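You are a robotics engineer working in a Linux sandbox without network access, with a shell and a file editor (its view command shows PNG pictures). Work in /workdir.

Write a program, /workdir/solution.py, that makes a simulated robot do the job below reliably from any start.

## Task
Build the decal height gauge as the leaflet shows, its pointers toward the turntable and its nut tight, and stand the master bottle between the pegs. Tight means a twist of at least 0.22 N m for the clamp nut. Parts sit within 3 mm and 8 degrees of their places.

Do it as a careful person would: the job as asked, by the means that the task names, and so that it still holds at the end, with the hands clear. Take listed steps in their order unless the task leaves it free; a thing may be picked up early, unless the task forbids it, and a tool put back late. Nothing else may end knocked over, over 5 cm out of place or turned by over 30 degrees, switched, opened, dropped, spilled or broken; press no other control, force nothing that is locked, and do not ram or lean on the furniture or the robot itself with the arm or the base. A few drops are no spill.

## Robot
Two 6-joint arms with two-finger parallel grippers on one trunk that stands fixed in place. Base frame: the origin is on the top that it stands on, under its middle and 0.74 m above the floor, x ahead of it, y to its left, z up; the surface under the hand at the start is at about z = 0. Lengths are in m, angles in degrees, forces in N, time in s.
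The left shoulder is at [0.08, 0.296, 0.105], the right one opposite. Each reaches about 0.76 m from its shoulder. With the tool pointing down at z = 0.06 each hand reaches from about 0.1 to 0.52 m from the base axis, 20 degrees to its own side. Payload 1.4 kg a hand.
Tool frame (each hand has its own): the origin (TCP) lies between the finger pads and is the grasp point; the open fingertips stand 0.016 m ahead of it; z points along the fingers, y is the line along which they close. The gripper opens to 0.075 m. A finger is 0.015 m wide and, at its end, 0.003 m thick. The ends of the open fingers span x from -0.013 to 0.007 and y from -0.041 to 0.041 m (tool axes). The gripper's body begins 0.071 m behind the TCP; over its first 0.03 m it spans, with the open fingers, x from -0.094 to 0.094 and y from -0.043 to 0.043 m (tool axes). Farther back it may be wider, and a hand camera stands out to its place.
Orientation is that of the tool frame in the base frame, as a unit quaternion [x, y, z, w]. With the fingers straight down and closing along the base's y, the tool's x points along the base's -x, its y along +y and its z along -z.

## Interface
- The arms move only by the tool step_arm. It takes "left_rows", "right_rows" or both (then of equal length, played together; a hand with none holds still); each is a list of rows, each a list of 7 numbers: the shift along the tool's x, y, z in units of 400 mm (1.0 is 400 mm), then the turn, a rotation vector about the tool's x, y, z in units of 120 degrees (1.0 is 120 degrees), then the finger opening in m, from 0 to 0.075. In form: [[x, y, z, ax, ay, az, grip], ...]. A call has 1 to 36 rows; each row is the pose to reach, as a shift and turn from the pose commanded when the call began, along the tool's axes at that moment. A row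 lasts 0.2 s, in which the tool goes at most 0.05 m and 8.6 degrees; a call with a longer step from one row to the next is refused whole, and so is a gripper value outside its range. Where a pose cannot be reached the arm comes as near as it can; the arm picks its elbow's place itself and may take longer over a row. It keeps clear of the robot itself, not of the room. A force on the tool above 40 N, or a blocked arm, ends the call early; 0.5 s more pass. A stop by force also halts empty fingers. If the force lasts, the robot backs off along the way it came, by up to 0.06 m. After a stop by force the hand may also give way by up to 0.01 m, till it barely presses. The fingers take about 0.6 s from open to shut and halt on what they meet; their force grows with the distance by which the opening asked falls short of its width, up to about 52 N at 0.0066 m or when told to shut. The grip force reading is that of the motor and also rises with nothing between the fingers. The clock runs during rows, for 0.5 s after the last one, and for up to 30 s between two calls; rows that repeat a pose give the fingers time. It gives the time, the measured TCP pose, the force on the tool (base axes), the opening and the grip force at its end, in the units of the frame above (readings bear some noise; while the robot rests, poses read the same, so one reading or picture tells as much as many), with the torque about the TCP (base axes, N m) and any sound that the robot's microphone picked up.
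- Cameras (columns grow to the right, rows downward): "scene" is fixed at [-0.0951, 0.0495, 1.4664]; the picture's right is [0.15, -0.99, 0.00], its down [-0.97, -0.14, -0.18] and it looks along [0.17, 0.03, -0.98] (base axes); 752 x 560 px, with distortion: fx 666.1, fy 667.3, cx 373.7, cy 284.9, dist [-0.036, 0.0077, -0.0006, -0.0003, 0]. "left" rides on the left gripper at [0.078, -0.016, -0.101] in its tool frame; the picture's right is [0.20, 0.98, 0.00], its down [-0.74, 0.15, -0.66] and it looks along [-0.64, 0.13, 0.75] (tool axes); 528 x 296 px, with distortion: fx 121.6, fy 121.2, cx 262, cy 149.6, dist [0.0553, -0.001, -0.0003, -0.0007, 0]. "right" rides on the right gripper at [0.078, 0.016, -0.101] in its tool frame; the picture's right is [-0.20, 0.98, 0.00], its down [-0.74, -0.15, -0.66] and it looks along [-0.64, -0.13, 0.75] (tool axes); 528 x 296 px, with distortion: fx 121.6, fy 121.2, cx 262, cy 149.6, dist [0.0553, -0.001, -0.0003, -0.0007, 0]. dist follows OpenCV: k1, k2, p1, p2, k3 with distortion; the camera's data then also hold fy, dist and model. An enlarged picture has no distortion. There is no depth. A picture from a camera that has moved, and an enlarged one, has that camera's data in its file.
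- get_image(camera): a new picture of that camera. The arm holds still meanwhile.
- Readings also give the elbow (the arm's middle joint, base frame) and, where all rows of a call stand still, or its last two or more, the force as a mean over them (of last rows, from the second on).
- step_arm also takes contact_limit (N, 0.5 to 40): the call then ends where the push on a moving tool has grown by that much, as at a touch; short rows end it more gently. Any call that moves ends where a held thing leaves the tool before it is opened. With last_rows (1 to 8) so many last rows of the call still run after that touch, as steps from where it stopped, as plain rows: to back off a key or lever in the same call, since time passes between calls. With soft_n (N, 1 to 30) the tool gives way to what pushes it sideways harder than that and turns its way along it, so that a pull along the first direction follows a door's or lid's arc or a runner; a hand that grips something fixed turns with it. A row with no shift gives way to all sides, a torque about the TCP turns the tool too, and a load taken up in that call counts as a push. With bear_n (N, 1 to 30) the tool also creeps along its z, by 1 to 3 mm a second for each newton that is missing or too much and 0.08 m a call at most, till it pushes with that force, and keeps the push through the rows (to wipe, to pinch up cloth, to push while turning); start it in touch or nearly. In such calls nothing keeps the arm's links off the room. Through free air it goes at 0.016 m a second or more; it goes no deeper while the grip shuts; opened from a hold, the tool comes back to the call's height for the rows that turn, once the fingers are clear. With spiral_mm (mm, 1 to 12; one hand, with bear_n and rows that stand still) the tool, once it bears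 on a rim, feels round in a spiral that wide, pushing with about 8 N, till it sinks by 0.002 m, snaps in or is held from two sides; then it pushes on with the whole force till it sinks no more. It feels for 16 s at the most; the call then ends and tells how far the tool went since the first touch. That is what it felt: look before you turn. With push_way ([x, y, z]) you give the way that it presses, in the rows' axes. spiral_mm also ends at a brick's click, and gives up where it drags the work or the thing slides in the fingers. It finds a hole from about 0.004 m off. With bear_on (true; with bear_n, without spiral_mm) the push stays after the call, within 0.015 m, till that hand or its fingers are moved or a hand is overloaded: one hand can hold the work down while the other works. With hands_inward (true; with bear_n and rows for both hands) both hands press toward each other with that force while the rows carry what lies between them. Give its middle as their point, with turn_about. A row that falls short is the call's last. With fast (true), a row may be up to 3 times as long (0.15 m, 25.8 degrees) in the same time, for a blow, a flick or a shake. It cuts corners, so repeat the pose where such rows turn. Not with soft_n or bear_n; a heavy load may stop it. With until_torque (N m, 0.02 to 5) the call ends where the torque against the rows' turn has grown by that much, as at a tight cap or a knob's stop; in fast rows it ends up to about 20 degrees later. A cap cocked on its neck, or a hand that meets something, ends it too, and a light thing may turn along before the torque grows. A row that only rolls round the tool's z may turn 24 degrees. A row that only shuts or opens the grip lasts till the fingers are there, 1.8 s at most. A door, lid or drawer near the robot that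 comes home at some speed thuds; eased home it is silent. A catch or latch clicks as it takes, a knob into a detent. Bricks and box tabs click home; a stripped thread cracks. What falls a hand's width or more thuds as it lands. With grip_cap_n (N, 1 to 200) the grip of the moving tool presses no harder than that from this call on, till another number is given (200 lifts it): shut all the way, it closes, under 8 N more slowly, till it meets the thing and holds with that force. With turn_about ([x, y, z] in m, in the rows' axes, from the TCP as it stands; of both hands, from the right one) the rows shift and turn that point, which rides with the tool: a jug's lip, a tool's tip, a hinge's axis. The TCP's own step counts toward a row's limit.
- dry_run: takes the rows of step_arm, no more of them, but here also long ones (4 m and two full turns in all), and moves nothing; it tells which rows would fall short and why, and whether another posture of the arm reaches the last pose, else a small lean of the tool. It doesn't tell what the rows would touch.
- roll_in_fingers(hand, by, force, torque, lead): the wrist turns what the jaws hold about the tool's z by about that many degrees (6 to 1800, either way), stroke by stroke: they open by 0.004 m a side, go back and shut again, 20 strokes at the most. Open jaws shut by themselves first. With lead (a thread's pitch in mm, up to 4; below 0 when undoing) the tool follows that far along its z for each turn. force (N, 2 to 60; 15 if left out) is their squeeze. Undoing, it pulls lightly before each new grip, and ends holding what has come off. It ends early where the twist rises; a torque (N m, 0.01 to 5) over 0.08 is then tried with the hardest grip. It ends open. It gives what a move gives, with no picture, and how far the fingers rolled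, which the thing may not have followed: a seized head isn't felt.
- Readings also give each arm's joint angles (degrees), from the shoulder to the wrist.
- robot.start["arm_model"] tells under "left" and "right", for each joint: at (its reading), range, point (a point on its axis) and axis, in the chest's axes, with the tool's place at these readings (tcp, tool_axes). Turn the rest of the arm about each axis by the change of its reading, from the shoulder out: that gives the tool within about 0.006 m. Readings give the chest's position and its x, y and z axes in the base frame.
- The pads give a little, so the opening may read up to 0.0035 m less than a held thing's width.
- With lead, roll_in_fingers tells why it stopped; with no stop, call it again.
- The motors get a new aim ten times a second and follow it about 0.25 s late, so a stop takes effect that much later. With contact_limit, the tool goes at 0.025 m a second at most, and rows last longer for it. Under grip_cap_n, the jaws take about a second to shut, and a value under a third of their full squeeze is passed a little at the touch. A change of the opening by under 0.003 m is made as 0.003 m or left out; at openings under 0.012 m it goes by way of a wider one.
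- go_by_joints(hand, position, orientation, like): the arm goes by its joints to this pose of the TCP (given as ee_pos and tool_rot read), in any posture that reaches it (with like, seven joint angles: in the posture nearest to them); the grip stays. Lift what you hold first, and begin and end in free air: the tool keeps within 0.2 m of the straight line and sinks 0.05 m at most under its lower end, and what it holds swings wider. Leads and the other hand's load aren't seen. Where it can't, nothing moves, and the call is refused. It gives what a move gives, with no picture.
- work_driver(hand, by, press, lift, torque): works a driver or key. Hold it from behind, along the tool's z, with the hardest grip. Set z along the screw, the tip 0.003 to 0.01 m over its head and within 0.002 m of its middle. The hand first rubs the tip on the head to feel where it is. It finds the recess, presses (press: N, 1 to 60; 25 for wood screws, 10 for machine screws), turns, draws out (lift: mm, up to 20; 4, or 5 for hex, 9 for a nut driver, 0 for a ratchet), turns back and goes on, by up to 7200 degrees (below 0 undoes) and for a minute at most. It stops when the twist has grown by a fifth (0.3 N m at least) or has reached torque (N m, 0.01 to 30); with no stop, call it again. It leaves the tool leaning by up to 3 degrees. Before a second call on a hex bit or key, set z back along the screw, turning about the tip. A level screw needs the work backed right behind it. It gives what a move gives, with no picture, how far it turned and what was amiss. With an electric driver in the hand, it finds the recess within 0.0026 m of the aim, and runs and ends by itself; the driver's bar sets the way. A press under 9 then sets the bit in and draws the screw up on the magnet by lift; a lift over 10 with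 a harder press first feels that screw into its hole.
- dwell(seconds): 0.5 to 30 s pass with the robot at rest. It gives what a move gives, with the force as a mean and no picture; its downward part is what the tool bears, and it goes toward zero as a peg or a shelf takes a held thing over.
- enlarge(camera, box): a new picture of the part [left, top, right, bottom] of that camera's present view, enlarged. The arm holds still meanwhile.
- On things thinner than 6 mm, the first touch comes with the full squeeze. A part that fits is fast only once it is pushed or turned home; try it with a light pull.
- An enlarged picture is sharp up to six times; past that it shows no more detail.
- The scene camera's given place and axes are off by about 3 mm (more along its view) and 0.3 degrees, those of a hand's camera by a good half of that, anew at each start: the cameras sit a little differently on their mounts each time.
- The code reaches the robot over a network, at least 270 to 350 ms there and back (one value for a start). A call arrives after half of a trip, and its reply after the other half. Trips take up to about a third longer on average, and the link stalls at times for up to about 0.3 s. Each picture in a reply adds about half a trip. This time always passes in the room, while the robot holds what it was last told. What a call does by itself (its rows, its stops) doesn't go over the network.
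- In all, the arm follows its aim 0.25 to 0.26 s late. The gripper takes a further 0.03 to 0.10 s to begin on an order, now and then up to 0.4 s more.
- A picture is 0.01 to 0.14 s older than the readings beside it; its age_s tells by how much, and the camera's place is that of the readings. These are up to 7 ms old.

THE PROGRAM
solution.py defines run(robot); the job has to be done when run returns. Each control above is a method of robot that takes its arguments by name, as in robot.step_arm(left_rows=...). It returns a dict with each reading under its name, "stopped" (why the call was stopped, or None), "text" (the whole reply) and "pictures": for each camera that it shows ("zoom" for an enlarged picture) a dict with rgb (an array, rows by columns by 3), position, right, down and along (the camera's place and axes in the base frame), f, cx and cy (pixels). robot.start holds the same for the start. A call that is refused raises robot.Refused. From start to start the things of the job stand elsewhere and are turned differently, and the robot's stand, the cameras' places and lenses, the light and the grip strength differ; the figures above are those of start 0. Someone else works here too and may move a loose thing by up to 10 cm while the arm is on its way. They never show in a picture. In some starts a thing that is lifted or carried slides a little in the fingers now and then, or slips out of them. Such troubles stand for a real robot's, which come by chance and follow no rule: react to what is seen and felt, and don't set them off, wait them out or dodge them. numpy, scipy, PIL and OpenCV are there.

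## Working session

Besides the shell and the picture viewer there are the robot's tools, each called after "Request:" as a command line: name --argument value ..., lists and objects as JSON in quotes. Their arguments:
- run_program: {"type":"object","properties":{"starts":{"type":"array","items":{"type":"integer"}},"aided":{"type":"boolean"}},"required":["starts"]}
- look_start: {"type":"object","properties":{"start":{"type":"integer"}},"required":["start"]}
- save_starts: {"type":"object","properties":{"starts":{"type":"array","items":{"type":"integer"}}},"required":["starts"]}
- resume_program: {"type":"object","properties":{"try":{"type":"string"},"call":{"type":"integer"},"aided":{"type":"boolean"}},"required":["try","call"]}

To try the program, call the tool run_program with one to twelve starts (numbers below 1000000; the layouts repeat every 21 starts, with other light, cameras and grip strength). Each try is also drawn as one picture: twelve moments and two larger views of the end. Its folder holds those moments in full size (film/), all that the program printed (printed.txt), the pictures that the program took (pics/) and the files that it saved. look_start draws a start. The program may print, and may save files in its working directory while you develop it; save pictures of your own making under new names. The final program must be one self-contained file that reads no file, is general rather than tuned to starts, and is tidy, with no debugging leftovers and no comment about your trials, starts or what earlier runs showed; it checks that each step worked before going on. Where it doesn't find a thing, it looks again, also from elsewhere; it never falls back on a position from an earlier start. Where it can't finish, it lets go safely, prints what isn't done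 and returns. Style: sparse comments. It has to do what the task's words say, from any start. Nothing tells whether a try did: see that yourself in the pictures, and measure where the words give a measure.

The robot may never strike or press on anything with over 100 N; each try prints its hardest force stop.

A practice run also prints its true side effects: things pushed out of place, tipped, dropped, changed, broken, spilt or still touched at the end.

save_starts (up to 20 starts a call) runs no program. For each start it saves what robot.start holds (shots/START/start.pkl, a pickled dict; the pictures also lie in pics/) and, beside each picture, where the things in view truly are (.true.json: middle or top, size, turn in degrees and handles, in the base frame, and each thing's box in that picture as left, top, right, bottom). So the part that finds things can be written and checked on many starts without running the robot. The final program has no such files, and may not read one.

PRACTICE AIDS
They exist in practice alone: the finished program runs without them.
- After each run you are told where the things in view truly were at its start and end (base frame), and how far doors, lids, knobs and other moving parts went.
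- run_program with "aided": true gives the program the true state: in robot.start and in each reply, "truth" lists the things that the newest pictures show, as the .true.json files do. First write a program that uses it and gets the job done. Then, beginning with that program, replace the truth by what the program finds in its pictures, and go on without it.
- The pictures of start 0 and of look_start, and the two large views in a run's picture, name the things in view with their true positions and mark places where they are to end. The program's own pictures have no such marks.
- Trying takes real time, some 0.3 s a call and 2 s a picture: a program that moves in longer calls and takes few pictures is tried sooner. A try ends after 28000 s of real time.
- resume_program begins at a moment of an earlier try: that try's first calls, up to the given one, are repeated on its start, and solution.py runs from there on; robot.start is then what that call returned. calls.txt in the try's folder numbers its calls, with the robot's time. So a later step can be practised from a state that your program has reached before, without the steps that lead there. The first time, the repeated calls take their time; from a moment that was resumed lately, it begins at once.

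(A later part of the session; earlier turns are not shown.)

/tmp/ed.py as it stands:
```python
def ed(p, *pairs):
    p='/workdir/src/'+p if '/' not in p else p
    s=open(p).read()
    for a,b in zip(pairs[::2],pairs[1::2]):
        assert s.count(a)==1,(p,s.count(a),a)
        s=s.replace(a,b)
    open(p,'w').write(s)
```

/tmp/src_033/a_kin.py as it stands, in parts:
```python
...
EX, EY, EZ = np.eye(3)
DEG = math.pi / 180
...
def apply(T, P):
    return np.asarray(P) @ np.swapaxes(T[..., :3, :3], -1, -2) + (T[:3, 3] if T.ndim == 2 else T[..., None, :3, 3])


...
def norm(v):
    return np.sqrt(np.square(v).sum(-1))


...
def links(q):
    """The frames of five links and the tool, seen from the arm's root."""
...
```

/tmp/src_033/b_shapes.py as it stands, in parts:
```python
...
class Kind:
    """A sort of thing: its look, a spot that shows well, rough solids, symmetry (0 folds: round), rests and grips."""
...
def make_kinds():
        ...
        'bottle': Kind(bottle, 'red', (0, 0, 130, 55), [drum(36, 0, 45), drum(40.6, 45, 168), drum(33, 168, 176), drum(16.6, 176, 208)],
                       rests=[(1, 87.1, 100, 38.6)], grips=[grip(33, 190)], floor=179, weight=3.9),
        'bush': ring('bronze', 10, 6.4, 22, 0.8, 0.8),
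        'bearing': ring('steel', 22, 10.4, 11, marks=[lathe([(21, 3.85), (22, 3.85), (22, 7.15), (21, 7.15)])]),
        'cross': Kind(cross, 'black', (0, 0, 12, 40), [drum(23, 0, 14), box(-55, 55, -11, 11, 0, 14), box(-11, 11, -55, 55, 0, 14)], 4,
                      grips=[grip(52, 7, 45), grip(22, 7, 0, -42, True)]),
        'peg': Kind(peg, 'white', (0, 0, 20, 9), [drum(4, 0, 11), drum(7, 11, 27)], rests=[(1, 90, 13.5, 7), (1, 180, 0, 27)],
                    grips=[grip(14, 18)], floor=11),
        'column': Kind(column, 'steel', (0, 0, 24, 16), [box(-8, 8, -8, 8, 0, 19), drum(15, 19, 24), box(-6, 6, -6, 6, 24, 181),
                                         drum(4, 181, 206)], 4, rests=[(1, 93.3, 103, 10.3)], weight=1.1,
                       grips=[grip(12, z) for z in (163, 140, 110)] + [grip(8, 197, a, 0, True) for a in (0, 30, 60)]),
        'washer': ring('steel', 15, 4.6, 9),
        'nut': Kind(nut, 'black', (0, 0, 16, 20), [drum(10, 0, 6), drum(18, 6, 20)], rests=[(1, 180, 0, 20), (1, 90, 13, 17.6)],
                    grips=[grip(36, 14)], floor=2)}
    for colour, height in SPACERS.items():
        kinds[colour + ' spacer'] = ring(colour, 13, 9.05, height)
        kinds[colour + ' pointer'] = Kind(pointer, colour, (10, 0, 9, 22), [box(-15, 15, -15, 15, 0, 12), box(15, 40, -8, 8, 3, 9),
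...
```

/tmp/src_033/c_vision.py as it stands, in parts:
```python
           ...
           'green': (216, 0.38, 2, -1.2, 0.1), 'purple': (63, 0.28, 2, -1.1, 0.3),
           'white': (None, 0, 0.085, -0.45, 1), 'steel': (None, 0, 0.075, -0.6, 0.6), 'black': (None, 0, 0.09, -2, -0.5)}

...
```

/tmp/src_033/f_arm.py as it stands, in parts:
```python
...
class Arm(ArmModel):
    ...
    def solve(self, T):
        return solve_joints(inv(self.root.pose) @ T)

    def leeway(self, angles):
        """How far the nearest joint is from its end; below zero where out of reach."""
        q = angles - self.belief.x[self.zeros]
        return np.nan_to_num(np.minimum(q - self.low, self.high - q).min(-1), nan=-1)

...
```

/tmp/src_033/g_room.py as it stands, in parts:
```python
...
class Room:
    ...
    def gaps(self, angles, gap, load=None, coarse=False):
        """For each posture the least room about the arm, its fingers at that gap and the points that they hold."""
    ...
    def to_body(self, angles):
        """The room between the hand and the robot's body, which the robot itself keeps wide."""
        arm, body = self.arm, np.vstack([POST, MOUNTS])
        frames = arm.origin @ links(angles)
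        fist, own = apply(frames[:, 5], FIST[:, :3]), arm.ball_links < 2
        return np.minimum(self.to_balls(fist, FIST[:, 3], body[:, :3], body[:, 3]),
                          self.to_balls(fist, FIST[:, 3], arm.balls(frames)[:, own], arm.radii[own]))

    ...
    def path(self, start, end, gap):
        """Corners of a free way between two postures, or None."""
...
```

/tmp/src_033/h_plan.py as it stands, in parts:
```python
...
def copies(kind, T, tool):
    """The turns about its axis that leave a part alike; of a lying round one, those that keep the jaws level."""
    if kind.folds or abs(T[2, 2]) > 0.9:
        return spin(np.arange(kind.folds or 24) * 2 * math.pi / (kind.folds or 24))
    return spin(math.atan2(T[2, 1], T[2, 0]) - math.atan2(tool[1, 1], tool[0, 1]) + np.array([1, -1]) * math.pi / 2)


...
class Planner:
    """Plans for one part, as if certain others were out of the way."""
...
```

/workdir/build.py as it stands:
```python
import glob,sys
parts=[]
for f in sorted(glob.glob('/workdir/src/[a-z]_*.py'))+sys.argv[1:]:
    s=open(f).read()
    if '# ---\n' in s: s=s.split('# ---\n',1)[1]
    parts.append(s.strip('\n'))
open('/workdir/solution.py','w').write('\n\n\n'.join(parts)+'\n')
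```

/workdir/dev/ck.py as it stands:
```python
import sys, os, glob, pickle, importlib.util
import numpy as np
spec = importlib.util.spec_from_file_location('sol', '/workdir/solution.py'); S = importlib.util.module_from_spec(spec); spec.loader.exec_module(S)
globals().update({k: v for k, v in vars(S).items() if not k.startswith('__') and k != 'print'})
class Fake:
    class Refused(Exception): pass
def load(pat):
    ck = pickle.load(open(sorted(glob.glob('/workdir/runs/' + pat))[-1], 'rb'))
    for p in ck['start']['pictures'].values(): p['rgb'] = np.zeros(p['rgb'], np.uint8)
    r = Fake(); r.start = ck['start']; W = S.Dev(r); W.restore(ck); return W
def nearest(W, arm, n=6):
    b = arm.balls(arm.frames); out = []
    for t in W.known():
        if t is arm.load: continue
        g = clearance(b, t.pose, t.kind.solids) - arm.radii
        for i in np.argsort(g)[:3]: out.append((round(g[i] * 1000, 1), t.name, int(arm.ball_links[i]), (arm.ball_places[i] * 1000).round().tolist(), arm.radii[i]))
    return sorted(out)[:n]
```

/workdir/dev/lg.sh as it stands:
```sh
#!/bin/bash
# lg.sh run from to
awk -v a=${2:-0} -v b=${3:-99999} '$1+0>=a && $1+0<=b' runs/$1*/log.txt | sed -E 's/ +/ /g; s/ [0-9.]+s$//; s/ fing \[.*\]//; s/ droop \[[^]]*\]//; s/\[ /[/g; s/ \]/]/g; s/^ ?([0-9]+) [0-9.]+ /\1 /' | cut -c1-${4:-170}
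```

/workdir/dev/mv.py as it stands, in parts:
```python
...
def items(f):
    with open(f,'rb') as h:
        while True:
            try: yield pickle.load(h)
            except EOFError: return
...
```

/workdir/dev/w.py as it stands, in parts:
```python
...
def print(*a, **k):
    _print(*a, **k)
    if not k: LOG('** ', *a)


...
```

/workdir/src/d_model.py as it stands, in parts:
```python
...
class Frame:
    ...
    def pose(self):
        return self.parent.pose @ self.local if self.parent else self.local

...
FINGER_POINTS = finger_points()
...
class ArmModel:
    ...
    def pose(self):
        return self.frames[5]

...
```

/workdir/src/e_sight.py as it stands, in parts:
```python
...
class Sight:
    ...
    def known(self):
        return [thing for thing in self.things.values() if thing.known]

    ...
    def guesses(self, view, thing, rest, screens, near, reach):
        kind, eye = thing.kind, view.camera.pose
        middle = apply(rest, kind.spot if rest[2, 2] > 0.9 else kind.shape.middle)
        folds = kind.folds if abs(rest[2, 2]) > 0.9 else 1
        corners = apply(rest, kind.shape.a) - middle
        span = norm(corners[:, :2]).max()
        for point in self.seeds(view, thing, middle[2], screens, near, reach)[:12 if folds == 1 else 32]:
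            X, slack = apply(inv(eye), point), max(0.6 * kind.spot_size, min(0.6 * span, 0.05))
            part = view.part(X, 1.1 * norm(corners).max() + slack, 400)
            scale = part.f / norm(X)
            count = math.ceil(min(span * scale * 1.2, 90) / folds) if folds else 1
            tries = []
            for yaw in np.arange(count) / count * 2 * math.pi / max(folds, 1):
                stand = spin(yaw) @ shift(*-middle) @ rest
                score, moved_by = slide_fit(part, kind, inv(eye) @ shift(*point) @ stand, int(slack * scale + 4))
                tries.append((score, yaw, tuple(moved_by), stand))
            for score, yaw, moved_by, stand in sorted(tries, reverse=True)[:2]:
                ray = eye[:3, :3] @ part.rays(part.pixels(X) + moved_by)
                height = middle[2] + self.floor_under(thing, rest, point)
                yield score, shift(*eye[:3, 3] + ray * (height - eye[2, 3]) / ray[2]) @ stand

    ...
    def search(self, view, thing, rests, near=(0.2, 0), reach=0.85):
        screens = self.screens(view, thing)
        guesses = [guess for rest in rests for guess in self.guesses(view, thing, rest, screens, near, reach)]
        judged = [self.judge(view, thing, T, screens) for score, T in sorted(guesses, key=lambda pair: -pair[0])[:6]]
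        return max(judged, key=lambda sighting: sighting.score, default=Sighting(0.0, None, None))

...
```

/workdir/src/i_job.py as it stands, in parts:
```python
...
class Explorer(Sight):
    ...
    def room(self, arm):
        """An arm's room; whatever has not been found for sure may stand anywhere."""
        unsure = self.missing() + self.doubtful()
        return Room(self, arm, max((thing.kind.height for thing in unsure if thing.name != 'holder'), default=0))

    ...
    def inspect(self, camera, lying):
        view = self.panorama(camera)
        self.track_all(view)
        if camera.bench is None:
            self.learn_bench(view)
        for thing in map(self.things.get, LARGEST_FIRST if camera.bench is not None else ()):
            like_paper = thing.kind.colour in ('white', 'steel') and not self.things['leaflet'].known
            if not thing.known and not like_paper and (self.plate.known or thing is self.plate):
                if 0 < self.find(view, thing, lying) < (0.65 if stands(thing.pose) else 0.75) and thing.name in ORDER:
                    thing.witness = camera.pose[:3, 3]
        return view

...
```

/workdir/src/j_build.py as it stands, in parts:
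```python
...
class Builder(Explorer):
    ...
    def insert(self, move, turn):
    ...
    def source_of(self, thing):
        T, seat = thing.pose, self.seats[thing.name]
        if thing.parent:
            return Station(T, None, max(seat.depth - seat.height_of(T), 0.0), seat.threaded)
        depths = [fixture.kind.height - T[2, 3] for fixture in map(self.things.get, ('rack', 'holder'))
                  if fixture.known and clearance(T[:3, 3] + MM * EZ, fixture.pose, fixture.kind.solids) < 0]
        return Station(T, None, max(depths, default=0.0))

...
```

View /tmp/v.png

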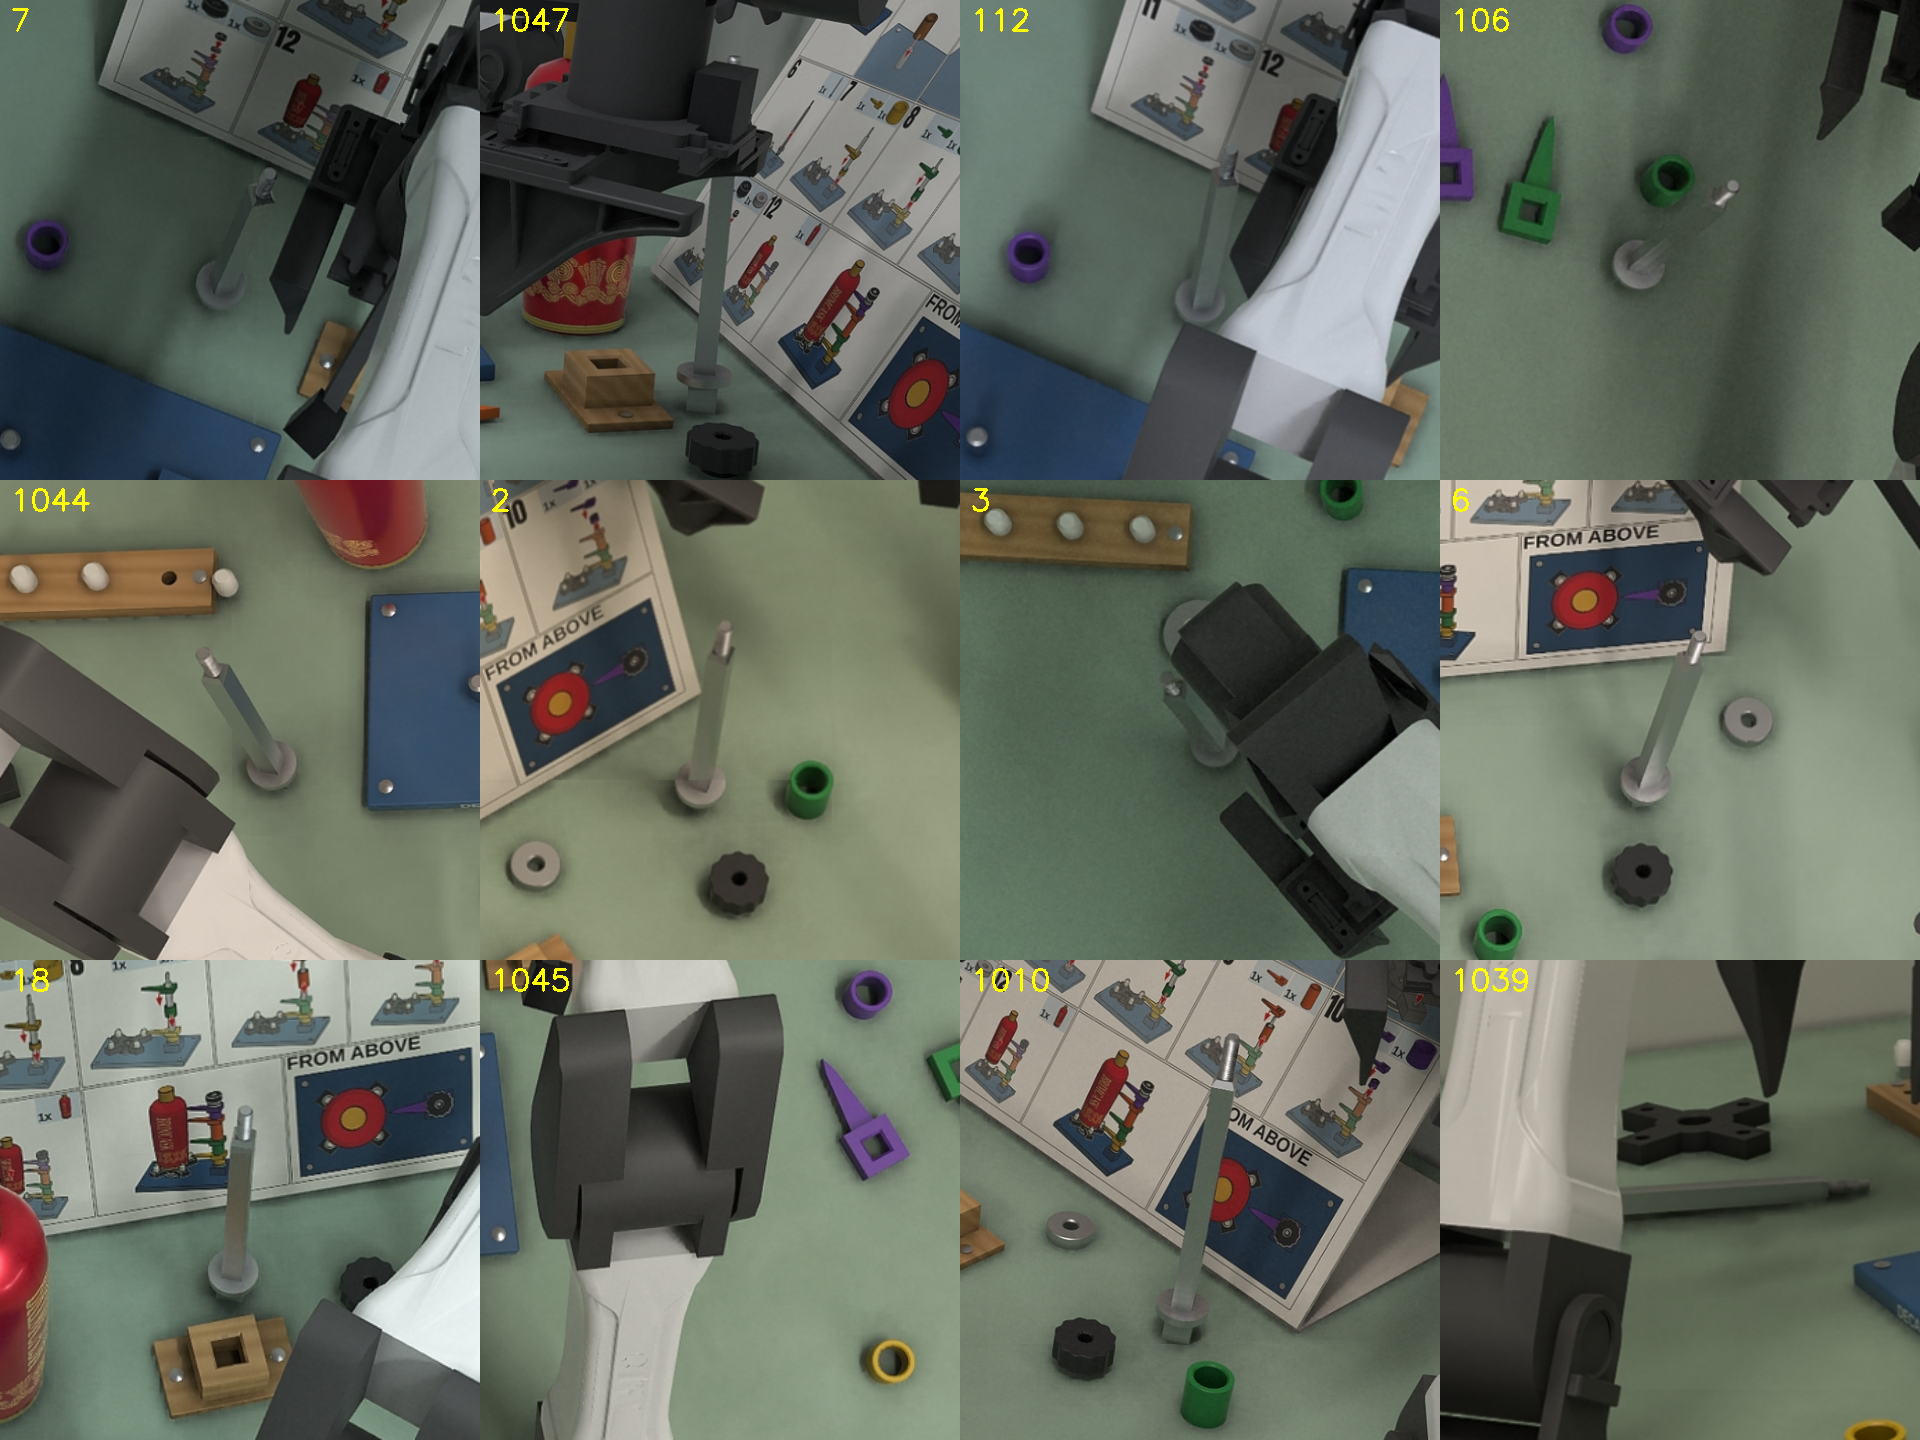

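```bash
cd /workdir; python - <<'E'
import sys; sys.path.insert(0,'/tmp')
from ed import ed
ed('e_sight.py', "key=lambda pair: -pair[0])[:6]]", "key=lambda pair: -pair[0])[:12]]",
 "for score, yaw, moved_by, stand in sorted(tries, reverse=True)[:2]:", "for score, yaw, moved_by, stand in sorted(tries, reverse=True)[:3]:")
ed('c_vision.py', """           'white': (None, 0, 0.085, -0.45, 1), 'steel': (None, 0, 0.075, -0.6, 0.6), 'black': (None, 0, 0.09, -2, -0.5)}""",
"""           'white': (None, 0, 0.085, -0.45, 1), 'steel': (None, 0, 0.075, -0.6, 0.6), 'black': (None, 0, 0.09, -2, -0.5),
           'mirror': (None, 0, 0.092, -0.6, 0.6)}""")
ed('b_shapes.py', "'column': Kind(column, 'steel',", "'column': Kind(column, 'mirror',")
ed('i_job.py', "in ('white', 'steel') and", "in ('white', 'steel', 'mirror') and")
E
cd dev; export PYTHONPATH=.:$PYTHONPATH; time OMP_NUM_THREADS=1 python dt.py > /tmp/dt3.txt 2>&1; diff <(sed 's/ *[0-9]*s$//' /tmp/dt2.txt) <(sed 's/ *[0-9]*s$//' /tmp/dt3.txt)
```

```text
1,3c1,3
< start0 miss: bearing peg 4 low ['column 0.57']
< start1 miss: PLATE
< start2 miss: column peg 4
---
> start0 miss: bearing peg 4
> start1 miss: washer low ['column 0.52']
> start2 miss: peg 4 low ['column 0.56']
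6,7c6,7
< start6 miss: bush column peg 4
< start7 miss: holder yp op washer column
---
> start6 miss: bush peg 4
> start7 miss: holder yp op washer low ['column 0.52']
12c12
< start18 miss: op gs ps nut column low ['yellow pointer 0.57']
---
> start18 miss: op gs ps nut low ['yellow pointer 0.56']
14c14
< start106 miss: bearing washer low ['column 0.48']
---
> start106 miss: bearing washer low ['column 0.50']
19c19
< start114 miss: bottle bearing low ['column 0.60']
---
> start114 miss: bottle bearing
24c24
< start126 miss: os bearing peg 4 low ['column 0.51']
---
> start126 miss: os bearing peg 4 low ['column 0.53']
26,28c26,28
< start1010 miss: bottle yp op ys bush cross column peg 3 peg 4
< start1039 miss: bottle yp op pp bearing column peg 3 peg 4
< start1040 miss: bottle rack cross bearing washer low ['column 0.55'] FALSE ['peg 1@[413.0, 138.0, 7.0] 0.69 up0', 'peg 2@[412.0, 232.0, 7.0] 0.66 up0', 'peg 3@[413.0, 184.0, 7.0] 0.64 up-0', 'peg 4@[390.0, 136.0, 13.0] 0.51 up1']
---
> start1010 miss: bottle yp op ys bush cross bearing peg 3 peg 4
> start1039 miss: bottle yp op pp bearing column peg 3 peg 4 low ['peg 2 0.59']
> start1040 miss: bottle rack cross bearing washer  FALSE ['peg 1@[413.0, 138.0, 7.0] 0.67 up0', 'peg 2@[413.0, 185.0, 7.0] 0.66 up0', 'peg 3@[412.0, 232.0, 7.0] 0.66 up0', 'peg 4@[390.0, 136.0, 13.0] 0.51 up1']
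30c30
< start1044 miss: bush cross peg 4 low ['column 0.48']
---
> start1044 miss: bush cross peg 4
32c32
< start1047 miss: bottle cross bearing column peg 4 low ['peg 3 0.56']
---
> start1047 miss: bottle cross bearing peg 3 peg 4 low ['column 0.54']
real	2m7.553s
user	4m3.207s
sys	0m3.462s
```

```bash
cd /workdir; dev/lg.sh 033_start123 66 130 190 | head -48; ls runs/033_start123 | grep ck
```

```text
66 travel right [-65.4 -3.7 27.3 27.7 0.2 4.5]
66 == bush
67 see scene z2.6 plate 0.88/0.8
68 see scene z2.5 plate 0.87/0.4
69 see scene z2.5 plate 0.86/0.8
69 planned in
69 pick bush right grip 0 tilt 51 slant 0 cost 10.0 short 0 
70 !! step_arm None ["right hand out of reach, approached as far as the arm can: row 34 (row 34: the arm would meet the robot's body; short by 0.004 m and 0.0 degrees)"]
70 ** the right arm was stopped on its way
71 see scene z2.6 plate 0.80/0.3
72 see scene z2.5 plate 0.95/0.0
73 see scene z2.5 plate 0.83/0.3
73 planned in
73 pick bush right grip 0 tilt 51 slant 0 cost 12.5 short 0 
74 !! step_arm None ["right hand out of reach, approached as far as the arm can: row 1 (row 1: the arm would meet the robot's body; short by 0.005 m and 1.0 degrees)"]
74 ** the right arm was stopped on its way
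75 see scene z2.6 plate 0.82/0.3
76 see scene z2.5 plate 0.84/0.0
77 see scene z2.5 plate 0.82/0.3
77 planned in
77 pick bush right grip 0 tilt 47 slant 0 cost 14.6 short 0 
79 travel right [81.2 -31.8 62.1 21.1 36.2 -37.3]
80 see right z1.7 plate 0.59/0.2; bush 0.83/1.0 e=[-6.4 0.4 -0.]t0
81 see right z4.8 plate 0.64/0.1; bush 0.74/1.0 e=[-6.4 0.5 0.1]t0
82 glide err [0.3 1. 1.6] 0.5 pay 0.0 F [0.7, -0.2, 0.1]
83 !! step_arm None ["right hand out of reach, approached as far as the arm can: row 1 (row 1: the arm would meet the robot's body; short by 0.005 m and 1.0 degrees)"]
83 glide err [0.2 1. 28.9] 0.5 pay 0.0 F [-0.2, -0.8, 0.7]
83 ** the hand met something over the bush
85 see scene z2.6 plate 0.91/0.2
86 see scene z2.5
87 see scene z2.5 plate 0.90/0.2
87 planned in
87 pick bush right grip 0 tilt 51 slant 0 cost 15.3 short 0 
88 !! step_arm None ["right hand out of reach, approached as far as the arm can: row 2 (row 2: the arm would meet the robot's body; short by 0.002 m and 3.0 degrees)"]
88 ** the right arm was stopped on its way
89 see scene z2.6 plate 0.94/0.2
90 see scene z2.5
91 see scene z2.5 plate 0.89/0.2
91 planned in
91 pick bush right grip 0 tilt 42 slant 0 cost 17.1 short 0 
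92 !! step_arm None ["right hand out of reach, approached as far as the arm can: row 7 (row 7: the arm would meet the robot's body; short by 0.009 m and 2.0 degrees)"]
92 ** the right arm was stopped on its way
93 see scene z2.6 plate 0.92/0.2
94 see scene z2.5
95 see scene z2.5 plate 0.86/0.2
95 planned in
95 pick bush right grip 0 tilt 47 slant 0 cost 19.1 short 0 
97 travel right [82.5 -32.8 60.8 23. 33.8 -35.8]
ck_0066_bush.pkl
ck_0141_end.pkl
```

```bash
cd /workdir; python build.py dev/w.py; cd dev; cat > /tmp/a.py <<'E'
from ck import *
W = load('033_start123/ck_0066*')
for t in W.things.values(): t.witness = None
t = W.things['bush']; print(t.middle * 1000, [(o.name, (o.middle * 1000).round()) for o in W.known() if norm((o.middle - t.middle)[:2]) < 0.2])
P = Planner(W, t, W.source_of(t))
for sl in (False, True):
    for arm, picks in zip(W.arms, P.picks(sl)):
        print(sl, arm.hand, [(round(k[1] / DEG), round(s.cost, 1), (s.angles / DEG).round()) for k, s in picks.items()][:9])
arm = W.arms[0]; room = P.rooms[0]
for (hold, tilt), base in P.tools.items():
    Ts = t.pose @ copies(t.kind, t.pose, base) @ base
    q = arm.solve(Ts); ok = (arm.leeway(q) > 2.5 * DEG) & (np.abs(q[:, 4]) < 70 * DEG)
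    if ok.any(): print(round(tilt / DEG), np.flatnonzero(ok), room.gaps(q[ok], 0.03) * 1000)
E
OMP_NUM_THREADS=1 PYTHONPATH=.:$PYTHONPATH python /tmp/a.py
```

```text
[ 27.7 -75.2  10.9] [('plate', array([ 182., -124.,   16.])), ('bush', array([ 28., -75.,  11.])), ('peg 4', array([ 75., 106.,  16.]))]
False left []
False right [(28, np.float64(20.8), array([100., -21.,  58.,  25.,   2.,  -4.])), (42, np.float64(12.2), array([ 85., -25.,  65.,  20.,  30., -41.])), (45, np.float64(10.7), array([ 83., -27.,  67.,  18.,  33., -41.])), (47, np.float64(9.8), array([ 82., -27.,  68.,  16.,  36., -42.])), (51, np.float64(8.8), array([ 79., -29.,  71.,  13.,  40., -43.]))]
True left []
True right [(28, np.float64(20.8), array([100., -21.,  58.,  25.,   2.,  -4.])), (42, np.float64(12.2), array([ 85., -25.,  65.,  20.,  30., -41.])), (45, np.float64(10.7), array([ 83., -27.,  67.,  18.,  33., -41.])), (47, np.float64(9.8), array([ 82., -27.,  68.,  16.,  36., -42.])), (51, np.float64(8.8), array([ 79., -29.,  71.,  13.,  40., -43.]))]
-43 [ 0  1  2  9 10 11 12 23] [-14.2 -14.2 -14.2 -56.9 -47.5 -37.1 -48.6 -17.6]
-32 [ 0  1  2  9 10 11 12 13 23] [ -9.3  -5.6 -13.  -60.1 -48.4 -52.9 -60.6 -59.8  -8.2]
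-24 [ 0  1  2 10 11 12 13 22 23] [ -6.   -5.8 -15.8 -67.7 -66.9 -70.1 -57.   -4.   -5.9]
-12 [ 0  1 10 11 12 13 14 15 16 17 18 19 20 21 22 23] [ -5.7 -11.4 -51.7 -47.4 -43.4 -36.7 -24.8 -16.3  -3.8  -7.6 -20.8 -23.2 -12.3  -0.1  -3.6  -5.5]
0 [ 0  1 10 11 12 13 14 15 16 17 18 19 20 21 22 23] [-12.7 -15.2 -43.6 -27.7 -19.4 -14.9 -14.8 -11.2  -5.1  -3.2 -22.4 -38.2 -21.9  -0.1  -2.8  -7.2]
10 [ 0  1 10 11 12 13 14 15 16 17 18 19 20 21 22 23] [-18.6 -15.7 -37.5 -27.3 -16.5 -14.6 -17.  -18.6 -16.2 -10.4 -16.2 -22.4 -15.3  -4.9 -12.4 -17.4]
20 [ 0 11 12 13 14 15 16 17 18 19 20 21 22 23] [-22.  -23.5 -15.6 -12.2 -16.4 -23.8 -26.6 -23.5 -17.1 -29.5 -14.4 -18.6 -25.  -26.3]
28 [ 0 11 12 13 14 15 16 17 18 19 20 21 22 23] [-22.4 -18.1 -15.2 -10.4 -16.3 -25.7 -33.5 -34.  -26.9 -31.7 -23.7 -29.7 -34.7 -31.7]
35 [ 0 11 12 13 14 15 16 17 18 19 20 21 22 23] [-32.6 -12.7 -13.3  -9.5 -15.  -25.4 -37.7 -42.6 -36.1 -31.5 -42.2 -45.1 -43.7 -36.7]
42 [12 13 14 15 16 17 18 19 20 21 22 23] [-10.2 -10.  -13.4 -25.2 -39.2 -49.8 -44.3 -40.  -55.1 -56.6 -58.7 -55. ]
45 [12 13 14 15 16 17 18 19 20 21 22 23] [ -8.5  -9.8 -12.9 -25.1 -38.9 -51.8 -47.3 -44.5 -55.8 -56.2 -61.8 -62.3]
47 [12 13 14 15 16 17 18 19 20 21 22 23] [ -7.3  -9.6 -12.3 -24.9 -38.4 -52.6 -48.9 -47.2 -56.1 -53.9 -63.2 -66.2]
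51 [12 13 14 15 16 17 18 19 20 21 22 23] [-10.8 -10.8 -11.  -23.9 -38.7 -52.6 -50.8 -55.4 -58.  -54.2 -60.8 -66.1]
54 [12 13 14 15 16 17 18 19 20 21 22 23] [-18.7 -18.6 -10.2 -23.1 -39.  -51.1 -50.9 -60.2 -59.  -53.9 -55.4 -59.1]
57 [12 13 14 15 16 17 18 19 20 21 22 23] [-24.5 -24.5 -14.5 -22.9 -38.7 -52.4 -49.8 -60.1 -60.5 -52.1 -49.2 -59.6]
61 [13 14 15 16 17 18 19 20 21 22 23] [-24.9 -24.9 -24.9 -37.4 -53.6 -51.3 -57.8 -55.8 -55.  -49.3 -56.6]
66 [13 14 15 16 17 18 19 20 21 22] [-37.7 -37.7 -37.7 -37.7 -51.8 -53.  -64.3 -61.9 -55.5 -48.3]
78 [15 16 17 18 19 20 21] [-67.4 -67.4 -67.4 -67.4 -71.6 -68.  -67.4]
```

```bash
cd /workdir/dev; cat >> /tmp/a.py <<'E'
print()
def terms(room, angles, gap):
    self = room; arm, link = self.arm, self.arm.ball_links
    frames = arm.root.pose @ links(angles)
    balls, radii = arm.balls(frames), arm.radii + self.margins
    finger = FINGER_POINTS + np.broadcast_to(gap, len(angles))[:, None, None] * EY / 2
    tips = apply(frames[:, 5], np.hstack([finger, finger * [1, -1, 1]]))
    d = norm(balls[0][link > 1][:, None] - self.balls[:, :3]) - self.balls[:, 3] - radii[link > 1][:, None]; i, j = np.unravel_index(d.argmin(), d.shape)
    e = norm(tips[0, ::5][:, None] - self.balls[:, :3]) - self.balls[:, 3] - 0.008; k, l = np.unravel_index(e.argmin(), e.shape)
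    return f'ball {d.min() * 1000:.1f} link {link[link > 1][i]} {arm.ball_places[link > 1][i] * 1000} vs {self.balls[j] * 1000}; tip {e.min() * 1000:.1f} vs {self.balls[l] * 1000}; body {room.to_body(angles) * 1000}'
for (hold, tilt), base in P.tools.items():
    if round(tilt / DEG) in (-24, -12, 0, 10):
        Ts = t.pose @ copies(t.kind, t.pose, base) @ base; q = arm.solve(Ts)
        for i in (0, 16, 17, 21, 22, 23):
            if np.isfinite(q[i]).all(): print(round(tilt / DEG), i, q[i] / DEG, terms(room, q[i][None], 0.03))
print([a.root.pose[:3, 3] * 1000 for a in W.arms])
E
OMP_NUM_THREADS=1 PYTHONPATH=.:$PYTHONPATH python /tmp/a.py | tail -26; cd ..; dev/lg.sh 028_start123 426 470 | grep -A12 "pick bush" | head -24; python -c "
import cv2
im=cv2.imread('runs/033_start1040/ov/0009.jpg'); cv2.imwrite('/tmp/v.png', cv2.resize(im[520:860,440:800],None,fx=2.5,fy=2.5,interpolation=cv2.INTER_CUBIC))"
```

```text
-24 0 [-77.   31.5   4.7  59.1 -24.  -75.8] ball 6.9 link 5 [ -1.  34. -71.] vs [ 0.  0. 70. 50.]; tip -6.0 vs [ 0.  0. 20. 58.]; body [-21.6]
-24 16 [-99.4  61.  -46.7  97.8   7.8  19.1] ball -32.1 link 2 [25.  0. 55.] vs [-52.3   0.  255.7  27. ]; tip -3.8 vs [ 0.  0. 20. 58.]; body [-20.4]
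-24 17 [-96.1  65.4 -55.  102.8   3.1   8.3] ball -25.3 link 2 [0. 0. 0.] vs [-31.4   0.  197.4  27. ]; tip -2.5 vs [ 0.  0. 20. 58.]; body [-18.7]
-24 21 [-83.2  52.4 -30.5  87.1 -15.1 -35.5] ball 15.6 link 3 [74.  0. 62.] vs [  84.3 -325.4   93.4   56. ]; tip -0.5 vs [ 0.  0. 20. 58.]; body [-17.2]
-24 22 [-80.5  45.7 -18.8  78.5 -18.9 -47.8] ball 28.9 link 5 [ -1.  34. -71.] vs [ 0.  0. 70. 50.]; tip -4.0 vs [ 0.  0. 20. 58.]; body [-18.2]
-24 23 [-78.4  38.7  -6.9  69.1 -22.  -61.2] ball 18.3 link 5 [ -1.  34. -71.] vs [ 0.  0. 70. 50.]; tip -5.9 vs [ 0.  0. 20. 58.]; body [-19.7]
-12 0 [-81.7  27.6   5.9  57.9 -12.5 -81.5] ball -3.5 link 5 [ -1.  34. -71.] vs [ 0.  0. 70. 50.]; tip -5.7 vs [ 0.  0. 20. 58.]; body [-23.9]
-12 16 [-97.9  45.8 -24.1  78.9   4.   21.7] ball -3.8 link 2 [105.   0.  60.] vs [-62.8   0.  284.8  27. ]; tip -2.8 vs [ 0.  0. 20. 58.]; body [-23.4]
-12 17 [-95.5  47.6 -27.2  80.9   1.5   9.4] ball -7.6 link 5 [  87.  -19. -112.] vs [-10.5   0.  139.1  27. ]; tip -1.3 vs [ 0.  0. 20. 58.]; body [-22.7]
-12 21 [-85.8  41.2 -16.   73.5  -8.4 -40.1] ball 2.6 link 5 [  87.  -19. -112.] vs [-20.9   0.  168.3  27. ]; tip -0.1 vs [ 0.  0. 20. 58.]; body [-30.6]
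-12 22 [-83.9  37.1  -9.2  68.8 -10.3 -53.2] ball 14.9 link 5 [ -1.  34. -71.] vs [ 0.  0. 70. 50.]; tip -3.6 vs [ 0.  0. 20. 58.]; body [-22.5]
-12 23 [-82.5  32.5  -1.7  63.4 -11.7 -67. ] ball 5.6 link 5 [ -1.  34. -71.] vs [ 0.  0. 70. 50.]; tip -5.5 vs [ 0.  0. 20. 58.]; body [-23.1]
0 0 [-87.1  25.5   6.   58.1  -0.6 -87.1] ball -12.7 link 5 [ -1.  34. -71.] vs [ 0.  0. 70. 50.]; tip -5.2 vs [ 0.  0. 20. 58.]; body [-26.3]
0 16 [-96.1  33.7  -6.8  62.6  -0.5  23.9] ball -5.1 link 5 [ -1. -34. -71.] vs [ 0.  0. 70. 50.]; tip -2.6 vs [ 0.  0. 20. 58.]; body [-26.5]
0 17 [-94.6  34.4  -8.   63.   -0.5  10.3] ball -3.2 link 5 [  87.  -19. -112.] vs [  0.   0. 110.  27.]; tip -0.8 vs [ 0.  0. 20. 58.]; body [-26.9]
0 21 [-89.   31.7  -3.6  61.4  -0.6 -44. ] ball -0.1 link 5 [  87.  -19. -112.] vs [-10.5   0.  139.1  27. ]; tip 0.8 vs [ 0.  0. 20. 58.]; body [-45.4]
0 22 [-88.   29.9  -0.7  60.4  -0.6 -58. ] ball 0.2 link 5 [ -1.  34. -71.] vs [ 0.  0. 70. 50.]; tip -2.8 vs [ 0.  0. 20. 58.]; body [-27.]
0 23 [-87.4  27.8   2.6  59.2  -0.6 -72.4] ball -7.2 link 5 [ -1.  34. -71.] vs [ 0.  0. 70. 50.]; tip -4.9 vs [ 0.  0. 20. 58.]; body [-26.7]
10 0 [-91.8  25.2   5.2  59.4   9.4 -91.8] ball -18.6 link 5 [ -1.  34. -71.] vs [ 0.  0. 70. 50.]; tip -5.5 vs [ 0.  0. 20. 58.]; body [-28.2]
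10 16 [-94.2  24.9   5.8  49.7  -4.9  25.3] ball -16.2 link 5 [ -1. -34. -71.] vs [ 0.  0. 70. 50.]; tip -4.8 vs [ 0.  0. 70. 50.]; body [-29.2]
10 17 [-93.8  24.9   5.9  48.9  -2.5  10.9] ball -10.4 link 5 [ -1. -34. -71.] vs [ 0.  0. 70. 50.]; tip -4.5 vs [ 0.  0. 70. 50.]; body [-30.6]
10 21 [-92.2  25.    5.7  52.    6.8 -46.9] ball -4.9 link 5 [ -1.  34. -71.] vs [ 0.  0. 70. 50.]; tip 0.2 vs [ 0.  0. 20. 58.]; body [-31.8]
10 22 [-92.   25.    5.6  54.2   8.3 -61.7] ball -12.4 link 5 [ -1.  34. -71.] vs [ 0.  0. 70. 50.]; tip -2.3 vs [ 0.  0. 20. 58.]; body [-30.9]
10 23 [-91.8  25.1   5.4  56.7   9.2 -76.7] ball -17.4 link 5 [ -1.  34. -71.] vs [ 0.  0. 70. 50.]; tip -4.1 vs [ 0.  0. 20. 58.]; body [-29.7]
[array([ 51.4, 299.6, 104. ]), array([  75.6, -307.5,  105.4])]
430 pick bush left grip 0 tilt 12 slant 0 cost 3.7 short 0 
431 !! step_arm None ['left hand out of reach, approached as far as the arm can: row 1 (row 1: joint 4 at its end (1 is at the shoulder); short by 0.018 m and 5.0 degrees
431 ** the left arm was stopped on its way
432 see scene z2.6
433 see scene z2.5
434 see scene z2.5
434 planned in
434 pick bush left grip 0 tilt 0 slant 0 cost 4.7 short 0 
435 !! step_arm None ['left hand out of reach, approached as far as the arm can: row 1 (row 1: joint 4 at its end (1 is at the shoulder); short by 0.023 m and 6.0 degrees
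435 ** the left arm was stopped on its way
436 see scene z2.6
437 see scene z2.5
438 see scene z2.5
438 planned in
438 pick bush left grip 0 tilt 24 slant 0 cost 5.1 short 0 
439 !! step_arm None ['left hand out of reach, approached as far as the arm can: row 1 (row 1: joint 4 at its end (1 is at the shoulder); short by 0.015 m and 4.0 degrees
439 ** the left arm was stopped on its way
440 see scene z2.6
441 see scene z2.5
442 see scene z2.5
442 planned in
442 pick bush left grip 0 tilt 24 slant 0 cost 5.5 short 0 
443 !! step_arm None ['left hand out of reach, approached as far as the arm can: row 1 (row 1: joint 4 at its end (1 is at the shoulder); short by 0.02 m and 4.0 degrees)
443 ** the left arm was stopped on its way
```

View /tmp/v.png

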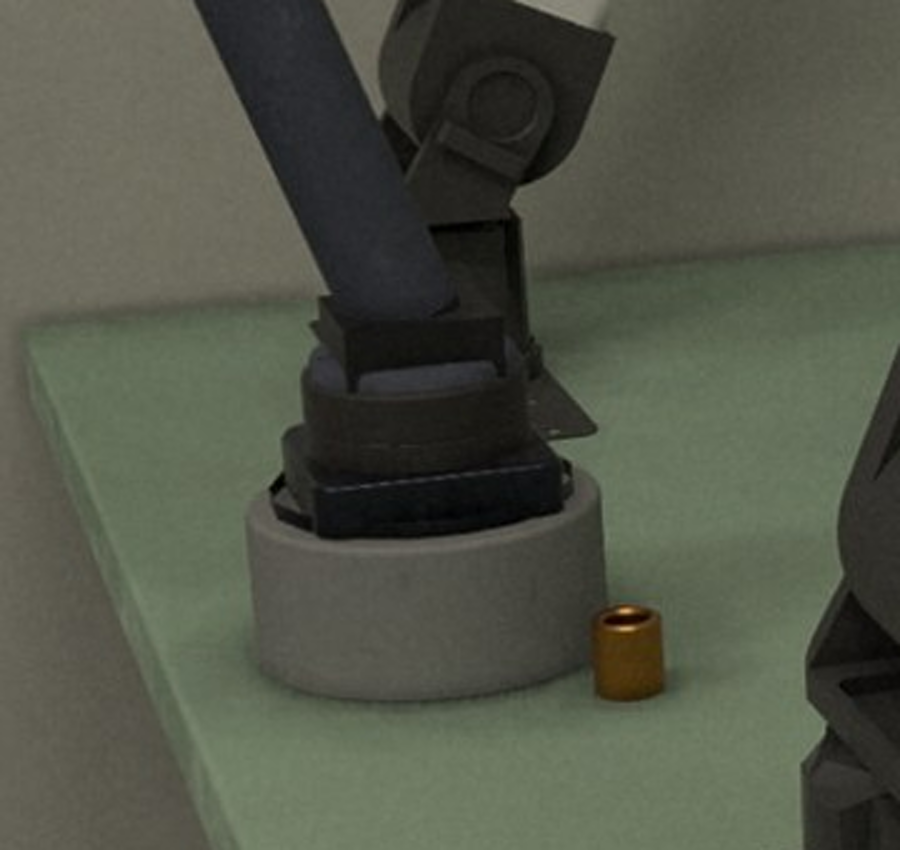

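```bash
cd /workdir; for r in 032_start123 027_start18 033_start1040 033_start1047; do echo $r; dev/lg.sh $r 0 9999 200 | grep -A9 "pick bush" | grep -E 'pick|travel|!!|held|glide' | head -8; done; grep -l "meet the robot" runs/02[5-9]*/log.txt runs/03*/log.txt
```

```text
032_start123
027_start18
82 pick bush right grip 0 tilt 45 slant 0 cost 4.8 short 0 
84 travel right [103.7 -44.8 65.4 20.5 -9.4 14.9]
87 !! step_arm None ["right hand out of reach, approached as far as the arm can: row 3 (row 3: the arm would meet the robot's body; short by 0.005 m and 0.0 degrees)"]
87 glide err [12.8 -7.8 25.2] 3.8 pay 0.0 F [4.4, -5.2, 15.6]
89 !! step_arm None ["right hand out of reach, approached as far as the arm can: row 1 (row 1: the arm would meet the robot's body; short by 0.007 m and 1.0 degrees)"]
89 glide err [13.4 -8.1 29.9] 3.7 pay 0.0 F [3.2, -3.1, 15.1]
033_start1040
83 pick bush right grip 0 tilt 45 slant 0 cost 7.2 short 0 
85 travel right [72.4 -24.3 56.6 33.9 38.9 -53.4]
88 glide err [0.7 0.3 0.3] 0.4 pay 0.0 F [1.3, 1.0, -0.4]
89 glide err [-0.2 -0. 1.1] 0.2 pay 0.0 F [-0.1, 0.6, -0.3]
91 glide err [-0.2 -0.5 0.1] 0.2 pay 0.0 F [-0.5, -1.7, 0.1]
92 held gap 18.5 off [-0.1 -0. 0.2] [0. 0.2 -0.]
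93 glide err [-0.1 0.2 0.5] 0.2 pay 0.2 F [-1.0, -1.5, -1.6]
033_start1047
69 pick bush right grip 0 tilt 51 slant 0 cost 9.3 short 0 
70 travel right [78. -34.6 63.7 20.4 39. -37.4]
73 glide err [0.1 1.1 2.] 0.2 pay 0.0 F [0.9, 0.8, 0.1]
74 !! step_arm None ["right hand out of reach, approached as far as the arm can: row 1 (row 1: the arm would meet the robot's body; short by 0.004 m and 1.0 degrees)"]
74 glide err [0. 1. 29.1] 0.2 pay 0.0 F [0.4, 0.7, 0.1]
78 pick bush right grip 0 tilt 51 slant 0 cost 11.4 short 0 
79 !! step_arm None ["right hand out of reach, approached as far as the arm can: row 1 (row 1: the arm would meet the robot's body; short by 0.003 m and 1.0 degrees)"]
82 pick bush right grip 0 tilt 47 slant 0 cost 13.6 short 0 
runs/025_start7/log.txt
runs/027_start18/log.txt
runs/027_start6/log.txt
runs/028_start123/log.txt
runs/033_start1047/log.txt
runs/033_start123/log.txtawk: fatal: cannot open file `runs/032_start123*/log.txt' for reading: No such file or directory
```

```bash
cd /workdir; ls runs/032_start123; cat runs/032_start123/printed.txt | head -20; ls runs | grep -E 'start(18|39|60|81|102|123|1047)$'; dev/lg.sh 027_start18 82 140 200 | head -30;  grep "meet the robot" runs/025_start7/log.txt runs/027_start6/log.txt runs/028_start123/log.txt | cut -c1-220 | head
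```

```text
calls.txt
film
film.png
printed.txt
solution.py
[ 33.37567954 -26.95451815  -5.92935487  90.37302551  -6.2018684
  86.84003035]
True time_s: 116.7
left_ee_pos: [0.3178, 0.3009, 0.3478]
left_tool_rot: [0.003, 0.901, 0.002, 0.434]
left_force: [-1.0, 1.9, -1.1]
left_ft_torque: [0.02, 0.02, -0.04]
left_finger_gap: 0.0749
left_gripper_force: 0.0
left_joint angles: [-0.1, -21.8, 0.0, 79.6, 70.7, 90.0, -0.4]
left_elbow: [-0.0179, 0.3, 0 [ 1.04281522e-01 -2.18077394e+01 -1.04576464e+01  7.07317069e+01
  1.27895215e-02  4.34838174e-01] True
False time_s: 121.9
left_ee_pos: [0.2945, 0.3554, 0.3387]
left_tool_rot: [0.251, 0.885, 0.107, 0.378]
left_force: [-0.2, 1.3, -1.1]
left_ft_torque: [-0.01, 0.02, -0.06]
left_finger_gap: 0.0749
left_gripper_force: 0.0
left_joint angles: [-13.0, -22.6, 0.0, 79.5, 77.6, 80.7, -40.9]
010_start18
027_start18
028_start123
032_start123
033_start1047
033_start123
82 travel left [-5.9 -26.2 -6.5 70.4 0.7 -0.5]
82 pick bush right grip 0 tilt 45 slant 0 cost 4.8 short 0 
84 travel right [103.7 -44.8 65.4 20.5 -9.4 14.9]
85 see right z1.7 plate 0.61/0.2; bush 0.71/1.0 e=[-15.4 7.9 1.3]t0
86 see right z4.8 plate 0.29/0.0; bush 0.71/1.0 e=[-15. 6.7 1.7]t0
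87 !! step_arm None ["right hand out of reach, approached as far as the arm can: row 3 (row 3: the arm would meet the robot's body; short by 0.005 m and 0.0 degrees)"]
87 glide err [12.8 -7.8 25.2] 3.8 pay 0.0 F [4.4, -5.2, 15.6]
88 see right z6.0 bush 0.70/1.0 e=[-15. 7.1 1.5]t0
89 !! step_arm None ["right hand out of reach, approached as far as the arm can: row 1 (row 1: the arm would meet the robot's body; short by 0.007 m and 1.0 degrees)"]
89 glide err [13.4 -8.1 29.9] 3.7 pay 0.0 F [3.2, -3.1, 15.1]
89 ** the hand met something beside the bush
91 see scene z2.8 plate 0.88/0.7
92 see scene z2.8 plate 0.92/0.3
93 see scene z2.8 plate 0.87/0.6
93 planned in
93 ** no hand can take the bush to its seat
94 see scene z2.8 plate 0.88/0.7
95 see scene z2.8 plate 0.91/0.3
96 see scene z2.8 plate 0.88/0.6
96 planned in
96 ** no hand can take the bush to its seat
97 see scene z2.8 plate 0.88/0.7
98 see scene z2.8 plate 0.92/0.3
99 see scene z2.8 plate 0.88/0.6
99 planned in
99 ** no hand can take the bush to its seat
100 see scene z2.8 plate 0.88/0.7
101 see scene z2.8 plate 0.92/0.3
102 see scene z2.8 plate 0.87/0.6
102 planned in
runs/025_start7/log.txt: 292  593.8   !! step_arm None ["right hand out of reach, approached as far as the arm can: row 3 (row 3: the arm would meet the robot's body; short by 0.008 m and 0.0 degrees)"]
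runs/025_start7/log.txt: 294  595.5   !! step_arm None ["right hand out of reach, approached as far as the arm can: row 1 (row 1: the arm would meet the robot's body; short by 0.005 m and 1.0 degrees)"]
runs/025_start7/log.txt: 298  602.3   !! step_arm None ["right hand out of reach, approached as far as the arm can: row 16 (row 16: the arm would meet the robot's body; short by 0.009 m and 0.0 degrees)"]
runs/027_start6/log.txt: 520 1123.5   !! step_arm None ["right hand out of reach, approached as far as the arm can: row 1 (row 1: the arm would meet the robot's body; short by 0.005 m and 0.0 degrees)"]
runs/027_start6/log.txt: 522 1125.7   !! step_arm None ["right hand out of reach, approached as far as the arm can: row 3 (row 3: the arm would meet the robot's body; short by 0.003 m and 1.0 degrees)"]
runs/028_start123/log.txt: 475  450.3   !! step_arm None ["right hand out of reach, approached as far as the arm can: row 2 (row 2: the arm would meet the robot's body; short by 0.004 m and 0.0 degrees)"]
runs/028_start123/log.txt: 477  452.4   !! step_arm None ["right hand out of reach, approached as far as the arm can: row 3 (row 3: the arm would meet the robot's body; short by 0.011 m and 2.0 degrees)"]
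runs/028_start123/log.txt: 478  453.6   !! step_arm None ["right hand out of reach, approached as far as the arm can: row 2 (row 2: the arm would meet the robot's body; short by 0.01 m and 2.0 degrees)"]
runs/028_start123/log.txt: 479  455.1   !! step_arm None ["right hand out of reach, approached as far as the arm can: row 3 (row 3: the arm would meet the robot's body; short by 0.011 m and 2.0 degrees)"]
runs/028_start123/log.txt: 480  456.4   !! step_arm None ["right hand out of reach, approached as far as the arm can: row 2 (row 2: the arm would meet the robot's body; short by 0.009 m and 2.0 degrees)"]
```

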